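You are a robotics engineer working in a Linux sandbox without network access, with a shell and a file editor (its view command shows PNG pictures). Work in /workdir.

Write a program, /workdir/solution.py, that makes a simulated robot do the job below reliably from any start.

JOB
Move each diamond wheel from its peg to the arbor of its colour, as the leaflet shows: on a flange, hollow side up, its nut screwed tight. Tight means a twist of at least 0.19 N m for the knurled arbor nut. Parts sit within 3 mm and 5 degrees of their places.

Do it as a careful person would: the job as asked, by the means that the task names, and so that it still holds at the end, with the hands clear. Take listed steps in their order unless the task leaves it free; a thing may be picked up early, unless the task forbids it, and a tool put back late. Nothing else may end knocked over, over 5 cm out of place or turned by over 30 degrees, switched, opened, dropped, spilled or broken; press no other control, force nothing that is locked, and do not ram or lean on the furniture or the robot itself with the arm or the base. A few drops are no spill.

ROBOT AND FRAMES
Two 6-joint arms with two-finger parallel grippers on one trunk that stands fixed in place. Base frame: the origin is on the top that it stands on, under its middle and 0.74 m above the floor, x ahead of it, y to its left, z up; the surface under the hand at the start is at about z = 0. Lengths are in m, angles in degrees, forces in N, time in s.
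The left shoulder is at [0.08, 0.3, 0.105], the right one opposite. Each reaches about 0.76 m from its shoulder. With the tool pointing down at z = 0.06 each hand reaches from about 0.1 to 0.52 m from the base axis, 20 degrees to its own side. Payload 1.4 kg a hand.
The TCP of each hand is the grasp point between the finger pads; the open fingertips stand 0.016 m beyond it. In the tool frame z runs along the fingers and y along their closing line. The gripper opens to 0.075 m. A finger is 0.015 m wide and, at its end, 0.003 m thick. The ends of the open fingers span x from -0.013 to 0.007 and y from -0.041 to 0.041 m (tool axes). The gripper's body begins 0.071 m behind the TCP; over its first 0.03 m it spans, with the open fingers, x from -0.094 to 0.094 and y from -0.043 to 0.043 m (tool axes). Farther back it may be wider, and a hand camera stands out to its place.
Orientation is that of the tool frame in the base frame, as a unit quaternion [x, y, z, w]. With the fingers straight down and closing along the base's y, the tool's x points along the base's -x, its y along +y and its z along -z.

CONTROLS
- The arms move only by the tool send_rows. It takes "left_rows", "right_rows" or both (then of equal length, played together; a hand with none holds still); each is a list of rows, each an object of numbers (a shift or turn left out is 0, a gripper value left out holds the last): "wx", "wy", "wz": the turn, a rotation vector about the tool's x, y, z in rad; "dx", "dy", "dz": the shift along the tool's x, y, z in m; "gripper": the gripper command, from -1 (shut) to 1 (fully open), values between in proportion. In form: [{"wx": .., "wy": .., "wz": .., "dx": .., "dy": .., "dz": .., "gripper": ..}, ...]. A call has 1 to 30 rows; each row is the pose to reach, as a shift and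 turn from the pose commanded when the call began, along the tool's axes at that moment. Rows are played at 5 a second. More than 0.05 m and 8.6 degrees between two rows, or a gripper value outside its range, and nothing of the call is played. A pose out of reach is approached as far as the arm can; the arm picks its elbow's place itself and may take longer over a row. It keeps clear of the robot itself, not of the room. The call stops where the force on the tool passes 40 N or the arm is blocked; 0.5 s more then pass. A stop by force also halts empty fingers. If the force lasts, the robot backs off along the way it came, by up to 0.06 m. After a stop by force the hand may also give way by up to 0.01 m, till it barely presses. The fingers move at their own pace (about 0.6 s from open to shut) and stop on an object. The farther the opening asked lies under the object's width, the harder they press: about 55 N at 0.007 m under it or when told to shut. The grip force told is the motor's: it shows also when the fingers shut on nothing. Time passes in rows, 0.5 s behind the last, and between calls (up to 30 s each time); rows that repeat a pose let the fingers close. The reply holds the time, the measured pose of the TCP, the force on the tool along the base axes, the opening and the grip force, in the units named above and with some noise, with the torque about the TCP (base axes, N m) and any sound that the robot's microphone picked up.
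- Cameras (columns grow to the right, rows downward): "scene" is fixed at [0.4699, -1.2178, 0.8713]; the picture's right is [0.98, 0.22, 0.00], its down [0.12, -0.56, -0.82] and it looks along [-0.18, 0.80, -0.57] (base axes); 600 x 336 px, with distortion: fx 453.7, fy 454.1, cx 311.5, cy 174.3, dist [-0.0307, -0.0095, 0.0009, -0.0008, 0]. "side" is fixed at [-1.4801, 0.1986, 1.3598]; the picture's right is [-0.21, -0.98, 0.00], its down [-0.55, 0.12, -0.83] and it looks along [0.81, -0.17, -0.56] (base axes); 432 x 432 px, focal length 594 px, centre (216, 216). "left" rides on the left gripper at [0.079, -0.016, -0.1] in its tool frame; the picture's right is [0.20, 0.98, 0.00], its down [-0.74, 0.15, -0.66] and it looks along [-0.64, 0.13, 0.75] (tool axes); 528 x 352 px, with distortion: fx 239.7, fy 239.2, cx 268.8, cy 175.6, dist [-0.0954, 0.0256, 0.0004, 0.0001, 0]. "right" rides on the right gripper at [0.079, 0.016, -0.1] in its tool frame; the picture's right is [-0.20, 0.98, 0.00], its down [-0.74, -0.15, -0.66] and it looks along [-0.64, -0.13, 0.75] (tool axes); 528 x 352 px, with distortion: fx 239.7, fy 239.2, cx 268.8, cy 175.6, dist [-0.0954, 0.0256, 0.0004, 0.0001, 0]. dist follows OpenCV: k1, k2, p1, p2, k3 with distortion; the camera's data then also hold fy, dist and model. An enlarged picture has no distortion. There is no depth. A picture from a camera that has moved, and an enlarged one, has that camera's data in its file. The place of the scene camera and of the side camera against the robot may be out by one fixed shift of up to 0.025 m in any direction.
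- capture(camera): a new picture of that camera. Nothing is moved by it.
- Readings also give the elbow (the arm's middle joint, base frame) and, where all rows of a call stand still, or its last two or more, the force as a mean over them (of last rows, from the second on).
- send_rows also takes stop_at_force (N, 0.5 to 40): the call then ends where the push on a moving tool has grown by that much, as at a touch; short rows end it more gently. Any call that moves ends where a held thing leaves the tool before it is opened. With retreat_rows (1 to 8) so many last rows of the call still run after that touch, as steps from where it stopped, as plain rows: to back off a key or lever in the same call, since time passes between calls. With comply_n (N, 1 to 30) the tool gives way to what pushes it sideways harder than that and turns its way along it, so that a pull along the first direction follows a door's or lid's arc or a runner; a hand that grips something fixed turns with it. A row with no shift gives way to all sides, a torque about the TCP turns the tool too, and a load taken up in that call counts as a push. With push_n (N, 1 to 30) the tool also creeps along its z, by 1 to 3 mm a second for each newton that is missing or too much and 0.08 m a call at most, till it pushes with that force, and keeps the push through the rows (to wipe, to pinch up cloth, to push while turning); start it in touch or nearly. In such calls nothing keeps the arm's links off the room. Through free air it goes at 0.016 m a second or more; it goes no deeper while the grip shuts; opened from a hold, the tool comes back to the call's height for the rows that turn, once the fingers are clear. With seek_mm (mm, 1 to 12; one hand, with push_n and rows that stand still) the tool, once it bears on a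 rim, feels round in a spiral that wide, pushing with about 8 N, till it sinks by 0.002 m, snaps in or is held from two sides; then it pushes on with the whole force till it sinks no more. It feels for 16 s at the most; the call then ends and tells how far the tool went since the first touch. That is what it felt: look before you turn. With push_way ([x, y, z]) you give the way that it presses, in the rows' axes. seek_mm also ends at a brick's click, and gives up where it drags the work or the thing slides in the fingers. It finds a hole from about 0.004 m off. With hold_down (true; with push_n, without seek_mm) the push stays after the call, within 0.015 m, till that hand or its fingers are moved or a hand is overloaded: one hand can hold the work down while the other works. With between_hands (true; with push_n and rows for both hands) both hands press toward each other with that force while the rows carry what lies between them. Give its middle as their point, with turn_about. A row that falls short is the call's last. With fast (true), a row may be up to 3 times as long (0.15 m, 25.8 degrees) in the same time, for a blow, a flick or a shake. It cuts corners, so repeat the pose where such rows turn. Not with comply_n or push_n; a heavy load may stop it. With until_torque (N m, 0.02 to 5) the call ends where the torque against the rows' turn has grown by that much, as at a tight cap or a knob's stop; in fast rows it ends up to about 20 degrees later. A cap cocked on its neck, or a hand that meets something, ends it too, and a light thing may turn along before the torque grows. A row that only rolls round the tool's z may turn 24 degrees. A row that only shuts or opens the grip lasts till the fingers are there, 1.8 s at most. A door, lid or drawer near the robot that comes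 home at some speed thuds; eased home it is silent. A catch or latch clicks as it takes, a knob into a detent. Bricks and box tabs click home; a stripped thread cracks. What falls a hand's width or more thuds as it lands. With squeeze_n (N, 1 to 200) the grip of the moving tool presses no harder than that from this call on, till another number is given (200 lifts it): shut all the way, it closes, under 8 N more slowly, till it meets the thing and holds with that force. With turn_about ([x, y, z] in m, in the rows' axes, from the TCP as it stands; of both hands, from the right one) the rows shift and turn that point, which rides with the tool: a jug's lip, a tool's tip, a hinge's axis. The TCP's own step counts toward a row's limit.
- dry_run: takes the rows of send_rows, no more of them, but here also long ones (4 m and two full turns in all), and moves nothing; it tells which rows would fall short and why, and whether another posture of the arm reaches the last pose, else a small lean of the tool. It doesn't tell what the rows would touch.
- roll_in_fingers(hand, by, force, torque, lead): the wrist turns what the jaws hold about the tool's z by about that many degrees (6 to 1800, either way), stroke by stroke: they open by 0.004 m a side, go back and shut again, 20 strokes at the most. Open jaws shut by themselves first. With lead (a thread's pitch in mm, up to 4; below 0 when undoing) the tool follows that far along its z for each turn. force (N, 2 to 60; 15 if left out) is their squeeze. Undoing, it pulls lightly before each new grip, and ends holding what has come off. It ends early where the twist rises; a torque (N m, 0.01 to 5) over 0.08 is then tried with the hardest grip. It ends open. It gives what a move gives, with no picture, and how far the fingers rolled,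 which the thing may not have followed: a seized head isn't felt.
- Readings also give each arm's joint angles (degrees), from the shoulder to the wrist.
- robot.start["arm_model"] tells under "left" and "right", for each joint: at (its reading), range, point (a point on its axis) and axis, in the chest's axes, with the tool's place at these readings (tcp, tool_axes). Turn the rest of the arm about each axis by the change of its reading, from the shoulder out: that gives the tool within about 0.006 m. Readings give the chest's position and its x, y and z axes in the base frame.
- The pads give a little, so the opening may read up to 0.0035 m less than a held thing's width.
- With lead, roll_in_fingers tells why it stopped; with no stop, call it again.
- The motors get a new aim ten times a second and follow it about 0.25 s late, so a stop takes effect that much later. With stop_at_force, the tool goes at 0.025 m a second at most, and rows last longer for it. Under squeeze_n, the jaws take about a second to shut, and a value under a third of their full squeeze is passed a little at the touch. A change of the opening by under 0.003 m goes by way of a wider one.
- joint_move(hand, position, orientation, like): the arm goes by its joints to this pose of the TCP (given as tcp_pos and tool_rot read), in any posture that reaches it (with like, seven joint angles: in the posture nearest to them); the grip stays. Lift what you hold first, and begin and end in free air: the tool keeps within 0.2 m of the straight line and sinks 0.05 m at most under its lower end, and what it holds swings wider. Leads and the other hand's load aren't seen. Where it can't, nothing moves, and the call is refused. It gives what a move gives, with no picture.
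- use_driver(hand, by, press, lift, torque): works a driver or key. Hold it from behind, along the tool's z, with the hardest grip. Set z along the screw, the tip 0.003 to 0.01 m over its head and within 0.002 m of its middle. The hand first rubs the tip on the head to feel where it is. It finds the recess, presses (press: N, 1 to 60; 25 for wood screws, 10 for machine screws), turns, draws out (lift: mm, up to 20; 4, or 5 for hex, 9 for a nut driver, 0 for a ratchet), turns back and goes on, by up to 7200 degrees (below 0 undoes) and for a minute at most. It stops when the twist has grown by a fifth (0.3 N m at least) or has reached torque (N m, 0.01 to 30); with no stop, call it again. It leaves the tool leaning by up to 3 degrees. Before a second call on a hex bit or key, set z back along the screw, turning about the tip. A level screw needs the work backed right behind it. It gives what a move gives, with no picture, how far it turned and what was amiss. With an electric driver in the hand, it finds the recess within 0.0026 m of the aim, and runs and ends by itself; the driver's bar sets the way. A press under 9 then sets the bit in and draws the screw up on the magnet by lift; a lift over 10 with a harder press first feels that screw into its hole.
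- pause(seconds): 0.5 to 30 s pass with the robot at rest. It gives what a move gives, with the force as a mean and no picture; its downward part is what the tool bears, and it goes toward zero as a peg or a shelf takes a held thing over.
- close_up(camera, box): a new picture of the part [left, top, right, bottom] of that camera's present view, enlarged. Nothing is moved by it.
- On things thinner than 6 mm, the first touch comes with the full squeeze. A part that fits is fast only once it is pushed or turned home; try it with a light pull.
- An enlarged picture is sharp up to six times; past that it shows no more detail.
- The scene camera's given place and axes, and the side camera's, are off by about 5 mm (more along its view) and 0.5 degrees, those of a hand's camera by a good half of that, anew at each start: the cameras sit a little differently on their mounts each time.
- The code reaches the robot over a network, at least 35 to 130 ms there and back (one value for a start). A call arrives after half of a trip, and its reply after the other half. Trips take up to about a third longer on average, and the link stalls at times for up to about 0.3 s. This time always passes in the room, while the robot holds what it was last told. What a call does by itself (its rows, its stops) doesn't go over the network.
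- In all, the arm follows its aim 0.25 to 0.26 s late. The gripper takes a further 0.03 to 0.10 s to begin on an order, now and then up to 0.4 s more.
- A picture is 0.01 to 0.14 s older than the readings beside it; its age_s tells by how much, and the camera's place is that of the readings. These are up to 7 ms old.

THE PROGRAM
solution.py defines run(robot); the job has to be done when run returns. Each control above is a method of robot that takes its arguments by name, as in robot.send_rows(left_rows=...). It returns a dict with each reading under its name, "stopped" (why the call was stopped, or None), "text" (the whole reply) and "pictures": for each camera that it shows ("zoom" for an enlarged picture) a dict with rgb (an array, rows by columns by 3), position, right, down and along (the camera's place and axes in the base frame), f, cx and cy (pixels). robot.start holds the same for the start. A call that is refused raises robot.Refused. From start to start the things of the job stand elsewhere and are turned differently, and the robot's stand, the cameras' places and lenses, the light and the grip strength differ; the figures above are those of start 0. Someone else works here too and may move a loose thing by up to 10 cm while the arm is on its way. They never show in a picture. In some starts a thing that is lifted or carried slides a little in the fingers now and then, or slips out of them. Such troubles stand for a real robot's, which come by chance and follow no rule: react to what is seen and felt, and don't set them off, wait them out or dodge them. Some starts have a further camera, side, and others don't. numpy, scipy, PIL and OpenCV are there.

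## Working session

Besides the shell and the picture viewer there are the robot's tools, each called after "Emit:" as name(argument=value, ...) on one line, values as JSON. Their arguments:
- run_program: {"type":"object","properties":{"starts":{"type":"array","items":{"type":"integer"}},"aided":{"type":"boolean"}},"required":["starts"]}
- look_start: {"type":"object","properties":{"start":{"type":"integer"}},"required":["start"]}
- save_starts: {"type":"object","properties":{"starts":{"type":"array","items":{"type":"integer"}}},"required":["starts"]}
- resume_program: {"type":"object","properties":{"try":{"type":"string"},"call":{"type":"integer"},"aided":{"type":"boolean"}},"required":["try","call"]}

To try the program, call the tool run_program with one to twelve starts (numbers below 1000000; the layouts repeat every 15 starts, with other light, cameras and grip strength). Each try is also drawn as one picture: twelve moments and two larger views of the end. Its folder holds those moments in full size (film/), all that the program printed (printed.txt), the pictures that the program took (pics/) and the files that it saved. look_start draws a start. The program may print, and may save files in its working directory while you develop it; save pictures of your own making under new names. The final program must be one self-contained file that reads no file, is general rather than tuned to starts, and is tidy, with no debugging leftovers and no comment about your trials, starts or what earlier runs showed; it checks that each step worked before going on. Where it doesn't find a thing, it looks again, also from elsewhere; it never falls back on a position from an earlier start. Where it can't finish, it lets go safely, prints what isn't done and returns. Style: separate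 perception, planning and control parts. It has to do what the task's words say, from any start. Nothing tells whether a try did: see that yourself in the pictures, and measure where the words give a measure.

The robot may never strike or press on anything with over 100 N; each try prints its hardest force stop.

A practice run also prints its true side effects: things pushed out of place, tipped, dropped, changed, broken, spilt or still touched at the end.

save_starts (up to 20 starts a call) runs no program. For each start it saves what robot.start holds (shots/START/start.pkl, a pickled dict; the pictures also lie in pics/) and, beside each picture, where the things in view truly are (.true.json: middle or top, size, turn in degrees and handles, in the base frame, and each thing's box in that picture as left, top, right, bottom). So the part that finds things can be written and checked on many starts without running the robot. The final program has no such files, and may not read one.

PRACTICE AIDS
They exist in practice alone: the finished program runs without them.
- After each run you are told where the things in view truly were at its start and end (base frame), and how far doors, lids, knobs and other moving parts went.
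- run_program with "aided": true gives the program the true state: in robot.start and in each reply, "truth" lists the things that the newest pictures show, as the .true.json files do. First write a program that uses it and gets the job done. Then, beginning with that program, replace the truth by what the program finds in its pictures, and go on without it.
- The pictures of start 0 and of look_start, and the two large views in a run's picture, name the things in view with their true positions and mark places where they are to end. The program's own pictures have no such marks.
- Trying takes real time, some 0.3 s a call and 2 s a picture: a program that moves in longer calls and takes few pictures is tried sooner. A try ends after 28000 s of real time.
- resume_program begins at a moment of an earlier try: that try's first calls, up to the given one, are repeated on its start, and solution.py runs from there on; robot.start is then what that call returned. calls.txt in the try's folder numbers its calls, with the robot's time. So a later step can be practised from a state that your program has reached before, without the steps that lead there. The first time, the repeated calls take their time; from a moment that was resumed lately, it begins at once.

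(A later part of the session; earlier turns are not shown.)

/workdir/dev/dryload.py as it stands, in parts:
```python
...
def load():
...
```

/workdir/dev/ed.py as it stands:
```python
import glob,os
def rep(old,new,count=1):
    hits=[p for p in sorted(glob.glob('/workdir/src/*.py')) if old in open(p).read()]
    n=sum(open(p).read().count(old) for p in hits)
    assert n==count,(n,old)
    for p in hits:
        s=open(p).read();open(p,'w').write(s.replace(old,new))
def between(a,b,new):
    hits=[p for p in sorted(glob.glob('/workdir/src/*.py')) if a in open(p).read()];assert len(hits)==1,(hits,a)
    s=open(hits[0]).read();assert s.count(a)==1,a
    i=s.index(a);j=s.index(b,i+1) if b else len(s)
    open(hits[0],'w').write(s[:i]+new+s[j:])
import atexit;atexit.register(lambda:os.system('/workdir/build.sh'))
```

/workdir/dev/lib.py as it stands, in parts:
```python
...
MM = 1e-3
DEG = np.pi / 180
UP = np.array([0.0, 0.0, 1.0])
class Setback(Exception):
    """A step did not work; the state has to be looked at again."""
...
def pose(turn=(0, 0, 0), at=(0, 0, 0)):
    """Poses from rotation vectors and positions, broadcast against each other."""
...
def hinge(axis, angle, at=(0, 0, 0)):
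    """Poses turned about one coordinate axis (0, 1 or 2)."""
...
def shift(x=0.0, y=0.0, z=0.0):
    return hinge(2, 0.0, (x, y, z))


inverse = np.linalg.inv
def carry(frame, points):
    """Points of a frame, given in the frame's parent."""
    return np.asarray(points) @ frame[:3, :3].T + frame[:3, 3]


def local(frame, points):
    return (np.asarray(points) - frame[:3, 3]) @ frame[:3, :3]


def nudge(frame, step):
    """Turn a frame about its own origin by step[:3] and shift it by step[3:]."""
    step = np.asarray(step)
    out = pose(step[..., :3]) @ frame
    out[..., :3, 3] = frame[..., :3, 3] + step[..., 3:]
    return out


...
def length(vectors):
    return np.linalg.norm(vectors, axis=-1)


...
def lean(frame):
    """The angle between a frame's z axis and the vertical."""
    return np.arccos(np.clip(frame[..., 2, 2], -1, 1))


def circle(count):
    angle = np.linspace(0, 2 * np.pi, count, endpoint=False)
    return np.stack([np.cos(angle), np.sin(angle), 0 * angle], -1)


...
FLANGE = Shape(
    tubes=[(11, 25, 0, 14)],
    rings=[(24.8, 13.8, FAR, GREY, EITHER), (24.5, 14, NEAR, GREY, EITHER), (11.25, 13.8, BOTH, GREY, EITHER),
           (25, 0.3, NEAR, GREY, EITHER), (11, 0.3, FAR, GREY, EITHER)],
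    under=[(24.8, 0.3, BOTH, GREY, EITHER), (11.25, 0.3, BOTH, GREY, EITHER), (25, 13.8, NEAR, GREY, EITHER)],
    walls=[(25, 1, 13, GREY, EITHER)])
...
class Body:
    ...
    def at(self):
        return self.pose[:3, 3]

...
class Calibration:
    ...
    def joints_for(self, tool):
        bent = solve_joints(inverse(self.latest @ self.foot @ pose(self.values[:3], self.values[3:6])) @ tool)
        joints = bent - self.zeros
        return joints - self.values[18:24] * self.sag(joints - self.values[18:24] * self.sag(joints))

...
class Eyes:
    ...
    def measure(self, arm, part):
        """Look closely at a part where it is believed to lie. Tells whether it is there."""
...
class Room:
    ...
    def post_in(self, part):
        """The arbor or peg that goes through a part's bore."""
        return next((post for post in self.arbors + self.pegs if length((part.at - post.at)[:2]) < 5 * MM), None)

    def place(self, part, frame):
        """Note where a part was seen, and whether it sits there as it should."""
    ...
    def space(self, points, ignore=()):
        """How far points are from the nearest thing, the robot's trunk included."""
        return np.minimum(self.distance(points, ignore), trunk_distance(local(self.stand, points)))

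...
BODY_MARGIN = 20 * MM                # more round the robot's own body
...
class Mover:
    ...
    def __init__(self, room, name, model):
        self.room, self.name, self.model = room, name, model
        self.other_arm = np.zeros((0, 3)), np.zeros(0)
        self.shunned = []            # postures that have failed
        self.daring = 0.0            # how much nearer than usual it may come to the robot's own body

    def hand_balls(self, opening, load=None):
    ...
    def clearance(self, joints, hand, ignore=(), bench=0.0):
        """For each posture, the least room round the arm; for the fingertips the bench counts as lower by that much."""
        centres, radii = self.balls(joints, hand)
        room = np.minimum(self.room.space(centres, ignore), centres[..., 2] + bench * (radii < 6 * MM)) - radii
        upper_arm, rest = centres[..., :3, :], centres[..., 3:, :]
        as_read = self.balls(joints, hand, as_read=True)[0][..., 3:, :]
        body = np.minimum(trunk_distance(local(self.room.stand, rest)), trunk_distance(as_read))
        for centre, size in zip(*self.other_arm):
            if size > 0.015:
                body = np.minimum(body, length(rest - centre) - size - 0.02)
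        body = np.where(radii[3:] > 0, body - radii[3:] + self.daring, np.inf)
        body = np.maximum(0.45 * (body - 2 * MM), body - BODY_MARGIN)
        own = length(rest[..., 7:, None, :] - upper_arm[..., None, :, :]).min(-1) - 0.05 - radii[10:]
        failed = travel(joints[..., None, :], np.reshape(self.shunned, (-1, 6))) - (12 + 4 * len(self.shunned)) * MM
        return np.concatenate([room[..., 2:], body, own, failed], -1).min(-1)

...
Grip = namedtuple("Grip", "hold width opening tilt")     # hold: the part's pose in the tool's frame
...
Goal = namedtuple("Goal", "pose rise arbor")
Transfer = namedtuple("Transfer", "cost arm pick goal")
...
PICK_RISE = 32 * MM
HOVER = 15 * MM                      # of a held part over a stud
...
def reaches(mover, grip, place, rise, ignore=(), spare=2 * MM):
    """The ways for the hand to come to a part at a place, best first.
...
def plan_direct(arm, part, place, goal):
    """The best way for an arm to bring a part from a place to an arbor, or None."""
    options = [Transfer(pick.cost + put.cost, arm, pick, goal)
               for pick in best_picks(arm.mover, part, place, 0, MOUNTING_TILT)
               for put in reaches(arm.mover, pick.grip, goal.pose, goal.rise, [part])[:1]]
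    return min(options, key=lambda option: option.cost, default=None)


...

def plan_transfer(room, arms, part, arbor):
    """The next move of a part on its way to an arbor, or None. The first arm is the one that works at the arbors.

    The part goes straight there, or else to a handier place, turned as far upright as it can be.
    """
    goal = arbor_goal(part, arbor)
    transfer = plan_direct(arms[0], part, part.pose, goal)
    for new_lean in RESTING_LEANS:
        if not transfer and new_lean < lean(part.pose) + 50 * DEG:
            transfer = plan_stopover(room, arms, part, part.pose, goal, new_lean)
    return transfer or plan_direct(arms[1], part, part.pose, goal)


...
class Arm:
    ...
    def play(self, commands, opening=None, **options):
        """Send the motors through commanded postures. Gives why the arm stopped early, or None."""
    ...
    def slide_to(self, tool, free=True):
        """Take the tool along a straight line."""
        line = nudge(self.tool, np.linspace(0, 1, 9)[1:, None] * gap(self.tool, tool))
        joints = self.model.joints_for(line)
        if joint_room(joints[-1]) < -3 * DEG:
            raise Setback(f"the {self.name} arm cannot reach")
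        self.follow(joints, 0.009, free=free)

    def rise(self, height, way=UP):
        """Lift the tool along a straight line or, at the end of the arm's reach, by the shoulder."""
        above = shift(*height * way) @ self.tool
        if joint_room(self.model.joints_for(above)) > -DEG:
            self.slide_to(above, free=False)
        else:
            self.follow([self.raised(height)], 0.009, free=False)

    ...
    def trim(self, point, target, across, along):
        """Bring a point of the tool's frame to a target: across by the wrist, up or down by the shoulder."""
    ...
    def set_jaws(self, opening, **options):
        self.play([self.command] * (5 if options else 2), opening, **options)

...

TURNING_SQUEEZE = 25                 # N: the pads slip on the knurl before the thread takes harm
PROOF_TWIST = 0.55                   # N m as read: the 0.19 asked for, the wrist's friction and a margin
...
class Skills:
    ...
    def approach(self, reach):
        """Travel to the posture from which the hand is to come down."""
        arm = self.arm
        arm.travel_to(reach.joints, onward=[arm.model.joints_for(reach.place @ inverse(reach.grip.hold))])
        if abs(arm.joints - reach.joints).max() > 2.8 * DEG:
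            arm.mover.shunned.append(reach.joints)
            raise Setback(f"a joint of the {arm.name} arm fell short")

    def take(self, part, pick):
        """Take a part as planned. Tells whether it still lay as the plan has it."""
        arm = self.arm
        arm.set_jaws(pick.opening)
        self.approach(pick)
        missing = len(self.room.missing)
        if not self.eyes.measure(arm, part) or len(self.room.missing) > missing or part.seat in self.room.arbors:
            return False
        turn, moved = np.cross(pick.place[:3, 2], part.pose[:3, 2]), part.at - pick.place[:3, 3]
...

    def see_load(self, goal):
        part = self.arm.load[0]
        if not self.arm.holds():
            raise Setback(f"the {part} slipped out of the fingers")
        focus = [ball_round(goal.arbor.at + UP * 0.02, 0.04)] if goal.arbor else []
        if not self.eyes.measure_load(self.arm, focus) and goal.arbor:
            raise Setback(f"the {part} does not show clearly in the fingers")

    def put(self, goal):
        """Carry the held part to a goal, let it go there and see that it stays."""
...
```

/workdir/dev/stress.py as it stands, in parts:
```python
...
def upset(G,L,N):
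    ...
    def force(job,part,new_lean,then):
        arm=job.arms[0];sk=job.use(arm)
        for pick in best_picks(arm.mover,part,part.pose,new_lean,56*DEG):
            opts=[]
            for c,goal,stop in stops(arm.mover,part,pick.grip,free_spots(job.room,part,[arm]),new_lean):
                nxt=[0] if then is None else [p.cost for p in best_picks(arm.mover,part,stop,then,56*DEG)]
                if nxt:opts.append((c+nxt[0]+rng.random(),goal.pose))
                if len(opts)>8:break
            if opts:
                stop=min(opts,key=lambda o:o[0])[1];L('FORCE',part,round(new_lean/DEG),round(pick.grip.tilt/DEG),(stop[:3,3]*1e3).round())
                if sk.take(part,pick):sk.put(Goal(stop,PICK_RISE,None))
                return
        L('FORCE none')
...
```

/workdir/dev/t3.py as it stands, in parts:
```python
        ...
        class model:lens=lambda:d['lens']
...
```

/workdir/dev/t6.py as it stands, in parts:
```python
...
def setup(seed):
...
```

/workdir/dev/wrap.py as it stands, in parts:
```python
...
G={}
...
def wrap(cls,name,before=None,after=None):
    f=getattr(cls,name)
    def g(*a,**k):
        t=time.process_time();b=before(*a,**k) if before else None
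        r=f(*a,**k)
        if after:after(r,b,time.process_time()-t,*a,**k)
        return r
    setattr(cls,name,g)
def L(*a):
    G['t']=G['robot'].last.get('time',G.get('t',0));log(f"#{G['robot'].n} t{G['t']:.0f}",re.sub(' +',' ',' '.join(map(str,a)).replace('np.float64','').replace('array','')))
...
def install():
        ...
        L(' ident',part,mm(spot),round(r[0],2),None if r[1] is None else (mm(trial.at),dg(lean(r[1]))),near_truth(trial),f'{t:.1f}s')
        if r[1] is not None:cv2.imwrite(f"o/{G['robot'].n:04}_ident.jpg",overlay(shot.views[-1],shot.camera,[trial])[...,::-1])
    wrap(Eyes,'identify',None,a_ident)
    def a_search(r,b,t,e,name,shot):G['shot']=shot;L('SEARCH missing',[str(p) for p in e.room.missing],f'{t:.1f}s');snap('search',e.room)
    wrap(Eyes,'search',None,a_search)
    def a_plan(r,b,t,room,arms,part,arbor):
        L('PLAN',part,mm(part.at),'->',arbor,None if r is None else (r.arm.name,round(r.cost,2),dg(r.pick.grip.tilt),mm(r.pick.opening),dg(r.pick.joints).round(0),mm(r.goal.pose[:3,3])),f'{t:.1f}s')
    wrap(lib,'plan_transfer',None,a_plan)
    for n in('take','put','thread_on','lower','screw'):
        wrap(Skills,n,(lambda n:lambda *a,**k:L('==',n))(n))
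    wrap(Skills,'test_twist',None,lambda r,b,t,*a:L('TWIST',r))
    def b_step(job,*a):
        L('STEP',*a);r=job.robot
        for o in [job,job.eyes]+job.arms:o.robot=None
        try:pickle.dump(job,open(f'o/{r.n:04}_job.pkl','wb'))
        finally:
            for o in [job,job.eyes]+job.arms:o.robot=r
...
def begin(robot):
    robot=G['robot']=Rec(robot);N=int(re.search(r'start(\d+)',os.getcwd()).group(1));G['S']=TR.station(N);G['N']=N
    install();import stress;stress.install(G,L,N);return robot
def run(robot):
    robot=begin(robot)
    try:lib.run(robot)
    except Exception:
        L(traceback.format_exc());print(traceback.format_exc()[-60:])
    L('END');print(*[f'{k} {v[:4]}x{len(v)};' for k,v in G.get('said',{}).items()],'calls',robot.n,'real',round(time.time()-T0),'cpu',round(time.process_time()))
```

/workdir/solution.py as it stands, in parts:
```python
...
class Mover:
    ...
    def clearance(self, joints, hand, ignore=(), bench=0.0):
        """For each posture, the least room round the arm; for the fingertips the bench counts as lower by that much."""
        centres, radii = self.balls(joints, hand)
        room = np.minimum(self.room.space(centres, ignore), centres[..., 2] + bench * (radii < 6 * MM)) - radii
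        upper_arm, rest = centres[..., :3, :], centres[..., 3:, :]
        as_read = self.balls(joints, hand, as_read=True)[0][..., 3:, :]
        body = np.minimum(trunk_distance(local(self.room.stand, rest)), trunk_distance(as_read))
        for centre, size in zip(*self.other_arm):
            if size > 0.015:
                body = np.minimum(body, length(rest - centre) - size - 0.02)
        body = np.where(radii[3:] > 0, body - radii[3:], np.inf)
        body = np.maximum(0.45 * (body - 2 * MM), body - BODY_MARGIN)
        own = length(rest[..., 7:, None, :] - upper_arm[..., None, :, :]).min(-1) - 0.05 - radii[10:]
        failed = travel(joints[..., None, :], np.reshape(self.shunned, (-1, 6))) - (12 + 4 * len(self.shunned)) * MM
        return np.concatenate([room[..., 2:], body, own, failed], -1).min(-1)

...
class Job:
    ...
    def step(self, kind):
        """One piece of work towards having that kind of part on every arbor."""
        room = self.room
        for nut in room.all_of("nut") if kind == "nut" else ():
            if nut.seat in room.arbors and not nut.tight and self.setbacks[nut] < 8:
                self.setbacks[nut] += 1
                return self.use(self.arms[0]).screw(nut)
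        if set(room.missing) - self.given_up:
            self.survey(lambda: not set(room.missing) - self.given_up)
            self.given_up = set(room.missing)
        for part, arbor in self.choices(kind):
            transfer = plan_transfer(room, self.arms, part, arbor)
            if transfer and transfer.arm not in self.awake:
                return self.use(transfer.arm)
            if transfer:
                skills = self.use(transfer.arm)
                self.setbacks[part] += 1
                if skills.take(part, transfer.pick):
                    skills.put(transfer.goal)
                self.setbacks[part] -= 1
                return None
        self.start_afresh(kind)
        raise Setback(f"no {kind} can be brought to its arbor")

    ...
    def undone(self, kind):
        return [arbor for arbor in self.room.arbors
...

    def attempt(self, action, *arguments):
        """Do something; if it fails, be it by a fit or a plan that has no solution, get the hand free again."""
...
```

```bash
cd /workdir/dev && python - <<'E'
from ed import *
rep("body - radii[3:] + self.daring, np.inf)","body - radii[3:], np.inf)")
rep('''        self.daring = 0.0            # how much nearer than usual it may come to the robot's own body
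''','')
rep("np.maximum(0.45 * (body - 2 * MM), body - BODY_MARGIN)","np.maximum(0.37 * (body + 4 * MM), body - BODY_MARGIN)")
between("    def take(self, part, pick):","    def see_load",'''    def move(self, part, transfer):
        """Move a part as planned, if it still lies as the plan has it."""
        if not self.reach_for(part, transfer.pick):
            return
        if transfer.pick.grip.width:
            self.take(part, transfer.pick)
            self.put(transfer.goal)
        else:
            self.drag(part, transfer.goal)

    def reach_for(self, part, pick):
        """Bring the fingers down to a part, after a last look at it. Tells whether it was found in place."""
        arm = self.arm
        arm.set_jaws(pick.opening)
        self.approach(pick)
        missing = len(self.room.missing)
        if not self.eyes.measure(arm, part) or len(self.room.missing) > missing or part.seat in self.room.arbors:
            return False
        turn, moved = np.cross(pick.place[:3, 2], part.pose[:3, 2]), part.at - pick.place[:3, 3]
        tool = nudge(pick.place, np.r_[turn, moved]) @ inverse(pick.grip.hold)
        if length(moved) > 6 * MM or length(turn) > 6 * DEG:
            return False
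        pads = np.array((0, 0, 0.01))
        arm.trim(pads, carry(tool, pads) + pick.way * PICK_RISE, 2.5 * MM, 12 * MM)
        arm.mover.shunned.append(arm.model.joints_for(tool))         # should this fail, try another way next
        arm.slide_to(shift(*pick.way * 2.5 * MM) @ tool)
        arm.trim(pads, carry(tool, pads), 1.2 * MM, 1.3 * MM)
        if length(carry(arm.tool, pads) - carry(tool, pads)) > 5 * MM:
            arm.rise(PICK_RISE, pick.way)
            raise Setback(f"the fingers did not get to the {part}")
        return True

    def take(self, part, pick):
        """Close the fingers on a part and lift it clear."""
        arm = self.arm
        arm.set_jaws(0, squeeze_n=200)
        if abs(arm.opening - pick.grip.width) > 4 * MM:
            arm.set_jaws(pick.opening)
            arm.rise(PICK_RISE, pick.way)
            raise Setback(f"the fingers did not close on the {part}")
        arm.mover.shunned.clear()
        hold = inverse(arm.tool) @ part.pose
        squaring = np.cross(hold[:3, 2], hold[:3, 2] * (1, 0, 1))    # the jaws square the part and centre it
        hold = nudge(hold, np.r_[squaring, 0, pick.grip.hold[1, 3] - hold[1, 3], 0])
        post = self.room.post_in(part)
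        part.held, part.seat, arm.load, arm.grip = True, None, (part, hold), pick.grip
        arm.rise(max(PICK_RISE, post.shape.height + HOVER - part.at[2] if post else 0))

    def drag(self, part, goal):
        """Press the fingertips on a part and pull it over the bench."""
        arm, pull = self.arm, goal.pose[:3, 3] - part.at
        line = arm.model.joints_for(pose(at=np.clip(np.arange(-8, 17) / 16, 0, 1)[:, None] * pull) @ arm.tool)
        arm.play(line + arm.command - arm.joints, push_n=DRAG_PRESS, push_way=(-arm.tool[2, :3]).tolist())
        arm.in_step = False
        self.room.place(part, goal.pose)
        arm.rise(goal.rise)
        if not self.eyes.measure(arm, part) or length(goal.pose[:3, 3] - part.at) > 0.7 * length(pull):
            raise Setback(f"the {part} did not come along")
        arm.mover.shunned.clear()

''')
rep("TURNING_SQUEEZE = 25 ","DRAG_PRESS = 6                       # N\nTURNING_SQUEEZE = 25 ")
rep('''def plan_transfer(room, arms, part, arbor):''','''def plan_drag(room, arms, part):
    """A pull of a flange, with the shut fingers on its top, out of a corner where no grip gets at it; or None."""
    if part.kind != "flange" or lean(part.pose) > 10 * DEG:
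        return None
    outs = circle(24)
    out = outs[np.argmax(sum(room.space(part.middle + far * outs, [part]) for far in (0.02, 0.04, 0.06)))]
    spot = shift(*part.at + 18.5 * MM * out + UP * FLANGE.height)
    options = []
    for arm, tilt in itertools.product(arms, np.arange(-45, 51, 5) * DEG):
        touch = Grip(hinge(1, np.pi + tilt, (5 * MM * np.sign(tilt), 0, 16.5 * MM)), 0, 0, tilt)
        for way in reaches(arm.mover, touch, spot, PICK_RISE, [part])[:1]:
            pick = way._replace(place=part.pose, grip=touch._replace(hold=touch.hold @ inverse(way.place) @ part.pose))
            options.append(Transfer(way.cost, arm, pick, Goal(shift(*0.035 * out) @ part.pose, PICK_RISE, None)))
    return min(options, key=lambda option: option.cost, default=None)


def plan_transfer(room, arms, part, arbor):''')
rep("    return transfer or plan_direct(arms[1], part, part.pose, goal)\n","    return transfer or plan_direct(arms[1], part, part.pose, goal) or plan_drag(room, arms, part)\n")
E
sed -i "s/for n in('take','put',/for n in('reach_for','drag','take','put',/" wrap.py
sed -i "s/if sk.take(part,pick):sk.put(Goal(stop,PICK_RISE,None))/sk.move(part,Transfer(0,arm,pick,Goal(stop,PICK_RISE,None)))/" stress.py
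cat > t7.py <<'E'
from t6 import *
np.set_printoptions(suppress=True,linewidth=200,precision=0)
def two(seed):
    job,room,part,arbor,N=setup(seed);out=f'{seed} {part} {1e3*local(room.stand,part.at)[:2]}'
    for d in range(3):
        tr=plan_transfer(room,job.arms,part,arbor)
        if not tr:return out+' none'
        out+=f' | {tr.arm.name[0]} {"grip" if tr.pick.grip.width else "DRAG"} {tr.pick.cost:.1f} t{tr.pick.grip.tilt/DEG:.0f}'
        if tr.pick.grip.width:break
        out+=f' {tr.pick.joints/DEG}'
        room.place(part,tr.goal.pose)
    return out
print('\n'.join(Pool(2).map(two,[0,6,7,24,35,71,83,92,95,96,105,114,161,186,188,204,224,263,276,294,310],1)))
E
python t7.py; sed -n 44,48p ../runs/019_start1022/calls.txt | cut -c1-100; ls res*.py
```

```text
0 flange [  79. -194.] | r DRAG 1.2 t5 [ 72. -27. 138.  64.   2.  27.] | r grip 0.2 t-10
6 flange [  81. -207.] none
7 flange [53.  8.] | r grip 2.2 t-30
24 nut [120. 257.] none
35 flange [ 90. 203.] | l DRAG 1.1 t5 [-61. -30. 140.  65.  -3. -30.] | r grip 1.2 t-15
71 flange [101. 204.] | r grip 2.7 t-30
83 nut [ 697. -155.] none
92 flange [  92. -191.] | r grip 1.3 t-5
95 flange [ 34. -36.] | l DRAG 0.8 t5 [-93.  24.  89.  62.   0.   5.] | r grip 1.1 t-25
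96 flange [  68. -195.] | r DRAG 1.6 t5 [ 78. -28. 139.  64.   2.  25.] | r grip 0.6 t-10
105 nut [ 132. -310.] none
114 nut [ 97. 198.] | l grip 1.3 t-5
161 flange [  0. 221.] | l DRAG 0.0 t-5 [-118.  -25.  139.   70.    3.  -35.] | r grip 3.3 t30
186 flange [ 137. -328.] | r DRAG 0.1 t-15 [-40. -17. 137.  73.  -7.  27.] | r grip 0.2 t-10
188 flange [  51. -175.] | r DRAG 0.2 t5 [ 89. -23. 136.  62.   2.  29.] | r grip 0.2 t0
204 nut [133. 278.] none
224 flange [120. 250.] | l DRAG 0.3 t-20 [  1. -16. 139.  75.   9. -27.] | r grip 3.1 t-30
263 nut [ 691. -150.] none
276 flange [ 121. -292.] | r DRAG 0.9 t-25 [-29. -12. 139.  76. -10.  22.] | r grip 1.3 t-15
294 nut [ 93. 236.] none
310 flange [33. 42.] | l grip 3.1 t40
44 43.6 s send_rows
45 43.7 s capture
46 43.9 s close_up
47 45.7 s capture
48 46.4 s close_upls: cannot access 'res*.py': No such file or directory
```

```bash
cd /workdir/dev && python - <<'E'
from ed import *
rep("part.at + 18.5 * MM * out","part.at + 21 * MM * out")
rep('''                if skills.take(part, transfer.pick):
                    skills.put(transfer.goal)
''','''                skills.move(part, transfer)
''')
E
cat >> wrap.py <<'E'
def resume(robot,run,n,kind,steps):
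    robot=begin(robot);robot.n=n
    job=pickle.load(open(f'/workdir/runs/{run}/o/{n:04}_job.pkl','rb'))
    for o in [job,job.eyes]+job.arms:o.robot=robot
    try:
        if job.working.load:job.attempt(job.recover)
        for _ in range(steps):
            if job.undone(kind):job.attempt(job.step,kind)
    except Exception:
        L(traceback.format_exc());print(traceback.format_exc()[-300:])
    L('END');print(*[f'{k} {v[:4]}x{len(v)};' for k,v in G.get('said',{}).items()])
E
cat > ../res <<'E'
#!/bin/sh
printf 'import sys;sys.path.insert(0,"/workdir/dev")\nimport wrap\ndef run(r):wrap.resume(r,"%s",%s,"%s",%s)\n' $1 $2 $3 $4 > /workdir/solution.py
E
chmod +x ../res; ../res 019_start1022 41 flange 4
```

```text
(no output)
```

Emit:
resume_program(try="019_start1022", call=41, aided=true)

```text
start 1022: the program ran to its end; ended at 181 s after 88 calls; force stops 0; side effects: none; picture: runs/022_start1022/film.png
truly, at the start (base frame, m): backing flange middle [0.145, -0.199, 0.007], turned 21.0 degrees; green diamond wheel middle [0.449, -0.053, 0.038], turned -45.0 degrees; backing flange middle [0.109, 0.032, 0.007], turned 135.0 degrees; red diamond wheel middle [0.541, -0.145, 0.038], turned -45.0 degrees; backing flange middle [0.061, 0.134, 0.007], turned 172.0 degrees; blue diamond wheel middle [0.357, 0.039, 0.038], turned -45.0 degrees; knurled arbor nut middle [0.379, -0.418, 0.022], turned -180.0 degrees; knurled arbor nut middle [0.231, -0.297, 0.022], turned 84.0 degrees; knurled arbor nut middle [0.616, -0.311, 0.022], turned 155.0 degrees; wheel magazine leaflet middle [0.559, 0.088, 0.133], turned -42.0 degrees; clamp disc middle [0.679, -0.445, 0.013], turned -5.0 degrees; grinding segment middle [0.73, -0.578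, 0.049], turned 45.0 degrees
truly, at the end (base frame, m): backing flange middle [0.089, -0.208, 0.007], turned 17.0 degrees; green diamond wheel middle [0.449, -0.053, 0.038], turned -45.0 degrees; backing flange middle [0.438, -0.247, 0.035], turned -16.0 degrees; red diamond wheel middle [0.541, -0.145, 0.038], turned -45.0 degrees; backing flange middle [0.061, 0.134, 0.007], turned 172.0 degrees; blue diamond wheel middle [0.357, 0.039, 0.038], turned -45.0 degrees; knurled arbor nut middle [0.379, -0.418, 0.022], turned -180.0 degrees; knurled arbor nut middle [0.231, -0.297, 0.022], turned 84.0 degrees; knurled arbor nut middle [0.616, -0.311, 0.022], turned 155.0 degrees; clamp disc middle [0.679, -0.445, 0.013], turned -5.0 degrees; wheel magazine leaflet middle [0.559, 0.088, 0.133], turned -42.0 degrees; grinding segment middle [0.758, -0.55, 0.049], turned 45.0 degrees; grinding segment middle [0.73, -0.578, 0.049], turned 45.0 degrees; grinding segment middle [0.785, -0.523, 0.049], turned 45.0 degrees
the flange did not come along. [63]x1; injected. [79]x1;
```

```bash
cd /workdir; ls; ls runs | tail -30; wc -l src/*; cat final.sh; cat lg ev res
```

```text
build.sh
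dev
ev
final.sh
kin0.py
lg
mont.py
old
pics
res
runs
shots
solution.py
src
start0
t.py
t2.py
t3.py
v
018_start2006
019_start1020
019_start1021
019_start1022
019_start1023
019_start1024
019_start1025
019_start1026
019_start1027
019_start1028
019_start1029
019_start1031
019_start1032
020_start46
020_start47
020_start48
020_start50
020_start51
020_start53
020_start56
020_start59
021_start60
021_start62
021_start64
021_start67
021_start69
021_start70
021_start72
021_start73
022_start1022
   102 src/10_geometry.py
    47 src/15_kinematics.py
   182 src/20_shapes.py
   163 src/30_pictures.py
   207 src/35_search.py
    85 src/40_calibration.py
   223 src/45_eyes.py
   148 src/50_room.py
   169 src/55_motion.py
   202 src/60_grips.py
   179 src/70_arm.py
   446 src/80_job.py
  2153 total
#!/bin/sh
cd /workdir; python - <<'P'
import glob
open('solution.py','w').write('\n\n\n'.join(open(p).read().strip('\n') for p in sorted(glob.glob('src/*.py')))+'\n')
P
python -c "import ast;ast.parse(open('/workdir/solution.py').read())" && wc -l solution.py
#!/bin/bash
# lg RUN FROM TO [exclude-regex]
awk -v a=$2 -v b=$3 '{n=substr($2,2)+0} n>=a && n<=b' /workdir/runs/$1/log.txt | grep -Ev "${4:-XXXX}" | cut -c7-${W:-190}
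#!/bin/bash
# ev RUN FROM TO : key events
W=${W:-150} /workdir/lg $1 $2 $3 | grep -E "PLAN|PRINT|LOSE|INJECT|STOP|SEARCH|FORCE${4:+|$4}" | sed -E 's/ t[0-9]+ / /; s/ [0-9.]+s$//; s/Setback: //; s/stopped in row.*the held/held/; s/[()]//g; s/\.[0-9]?([], ])/\1/g' | grep -v "stopped: injected" | awk '{k=$0; sub(/^#[0-9]+ /,"",k); if($2=="SEARCH"){if(k!=s)print; s=k} else if(k!=p)print; if($2!="SEARCH")p=k}'
#!/bin/sh
printf 'import sys;sys.path.insert(0,"/workdir/dev")\nimport wrap\ndef run(r):wrap.resume(r,"%s",%s,"%s",%s)\n' $1 $2 $3 $4 > /workdir/solution.py
```

```bash
cd /workdir; ./lg 022_start1022 42 70; cat runs/022_start1022/printed.txt | head -50
```

```text
#42 t39  jaws 75.0 75.0
#42 t39  route 3 [ 46. -27. 141. 60. 1. 44.] 0.3s
#44 t43  mv r [-13.5 -8.5 52.6 -16.8 -18.8 30.9] err [ 0.6 0.4 0.2 -0.4 0.4 0.5] [-0.1 0.5 -1.7] F [1.4, 1.5, -0.2] tw 0.03 w 75.0
#46 t43  look r True [-0.22 0.56 -0.36] [1. 0.5 1.3] 0.3s
#46 t43  ident flange [-113.2 -174.3 7. ] 0.26 (([-135.7, -204.9, 0. ]), (0.0)) true-seen [ -9.3 -14.3 -0. ] tilt 0 yaw 18.0 1.3s
#46 t43  LOSE flange [-113.2 -174.3 -0. ] measure true-seen [-31.8 -44.9 0. ] tilt 0 yaw 18.0
#46 t43 MEASURE flange False 0.34 [-113.2 -174.3 -0. ] moved [0. 0. 0.] lean 0.0 seat None true-seen [-31.8 -44.9 0. ] tilt 0 yaw 18.0
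#46 t43 STEP flange
#47 t43  look r True [-0.18 0.34 -0.17] [0.5 0.1 1.3] 0.2s
#48 t43  ident flange [-188. -48. 7.] 0.5 (([-177.4, -34.7, 0. ]), (0.0)) true-seen [-123.1 -0.7 -0. ] tilt 0 yaw 135.0 1.3s
#49 t43  ident flange [ -8. -98. 7.] 0.33 (([ -1.2, -67.2, -0. ]), (0.0)) true-seen [-143.7 -152. 0. ] tilt 0 yaw 18.0 1.2s
#50 t43  ident flange [ -86. -236. 7.] 0.25 (([-113.5, -232.8, 0. ]), (0.0)) true-seen [-31.5 13.6 -0. ] tilt 0 yaw 18.0 1.5s
#51 t43  ident flange [-142. -206. 7.] 0.89 (([-146.7, -220.6, -0. ]), (0.0)) true-seen [1.8 1.5 0. ] tilt 0 yaw 18.0 0.0s
#51 t43  examined 0.89
#51 t43 SEARCH missing [] 4.6s
#51 t43 PLAN flange [-146.7 -220.6 -0. ] -> blue arbor ('right', (1.39), (5.0), (0.0), ([ 68., -33., 140., 63., 5., 43.]), ([-137.7, -186.8, -0. ])) 2.4s
#51 t43 == reach_for
#52 t54  jaws 0.0 0.0
#52 t54  route 3 [ 68. -33. 140. 63. 5. 43.] 0.3s
#54 t57  mv r [21.2 -6.4 -0.8 3.6 3.5 -2. ] err [-0.4 -0.8 0.2 -0.2 -0.2 -0.4] [0.1 0.5 0.5] F [-0.9, -2.0, 0.1] tw -0.03 w 0.0
#56 t57  look r True [-0.08 0.33 0.16] [ 0. -0.7 -0.4] 0.2s
#56 t57 MEASURE flange True 0.83 [-146.4 -219.1 -1.9] moved [ 0.3 1.5 -1.9] lean 0.1 seat None true-seen [ 1.4 -0.1 1.9] tilt 0 yaw 18.0
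#56 t57  trim None [-1.2 -1.4 1.1]
#57 t60  mv r [-0.4 2.5 6. -7.5 0.2 -0.2] err [ 0.2 0.5 0. -0.4 0. -0. ] [-0.6 0.7 -1.1] F [1.8, 0.6, -1.1] tw -0.05 w 0.0
#58 t62  mv r [0. 0.8 0. 0. 0. 0. ] err [-0.3 -0.2 0.1 -0. -0.2 -0.2] [ 0.1 -0.2 0. ] F [-0.2, -3.5, 0.4] tw 0.03 w 0.0
#58 t62  trim None [-0.1 -0.5 0.1]
#58 t62 == drag
#61 t71  mv r [ 0. -2.1 -6.3 8.4 -0. 0. ] err [ 0.1 0.1 0.1 -0.3 -1. 0.5] [-3.5 -0.3 -0.4] F [-2.0, 2.0, -1.0] tw 0.08 w 0.0
#63 t71  look r True [-0.07 0.05 0.23] [-0.1 0.4 0.1] 0.2s
#63 t71  ident flange [-137.7 -186.8 7. ] 0.87 (([-146.6, -219.7, -0. ]), (0.0)) true-seen [1.6 0.6 0. ] tilt 0 yaw 17.0 0.1s
#63 t71 MEASURE flange True 0.87 [-146.6 -219.7 -0. ] moved [ -8.9 -32.9 -0. ] lean 0.0 seat None true-seen [1.6 0.6 0. ] tilt 0 yaw 17.0
#63 t71 PRINT Setback: the flange did not come along.
#63 t71 STEP
#64 t73  jaws 20.0 19.9
#65 t76  mv r [-0. -0.9 -8.2 9. 0. -0. ] err [-0. 0.2 0.1 -0.4 -0.2 -0. ] [-0.7 0.9 -1.1] F [-0.8, 1.8, 0.1] tw 0.04 w 19.9
#65 t76 STEP flange
#65 t76 PLAN flange [-301.6 -35.7 -0. ] -> blue arbor ('right', (0.25), (0.0), (75.0), ([ 79., 15., 103., 55., 1., 91.]), ([130., 0., 28.])) 0.8s
#65 t76 == reach_for
#66 t78  jaws 75.0 74.5
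#66 t78  route 3 [ 79. 15. 103. 55. 1. 91.] 0.5s
#68 t83  mv r [ 17.4 40.1 -26.7 -17.1 0.7 55. ] err [-0.3 -0.9 0.3 -0.1 -0. -0.2] [1.6 0.8 4. ] F [-1.2, -4.7, -1.6] tw 0.0 w 74.5
#70 t83  look r True [ 0.38 -0.26 0.55] [-1.9 -1.6 4.6] 0.3s
#70 t83  ident flange [-301.6 -35.7 7. ] 0.74 (([-304.3, -35.5, 0. ]), (0.0)) true-seen [ 3.7 0.2 -0. ] tilt 0 yaw 135.0 1.3s
#70 t83 MEASURE flange True 0.76 [-305.2 -35.9 2.9] moved [-3.6 -0.2 2.9] lean 0.09 seat None true-seen [ 4.7 0.6 -2.9] tilt 0 yaw 135.0
the flange did not come along. [63]x1; injected. [79]x1;
```

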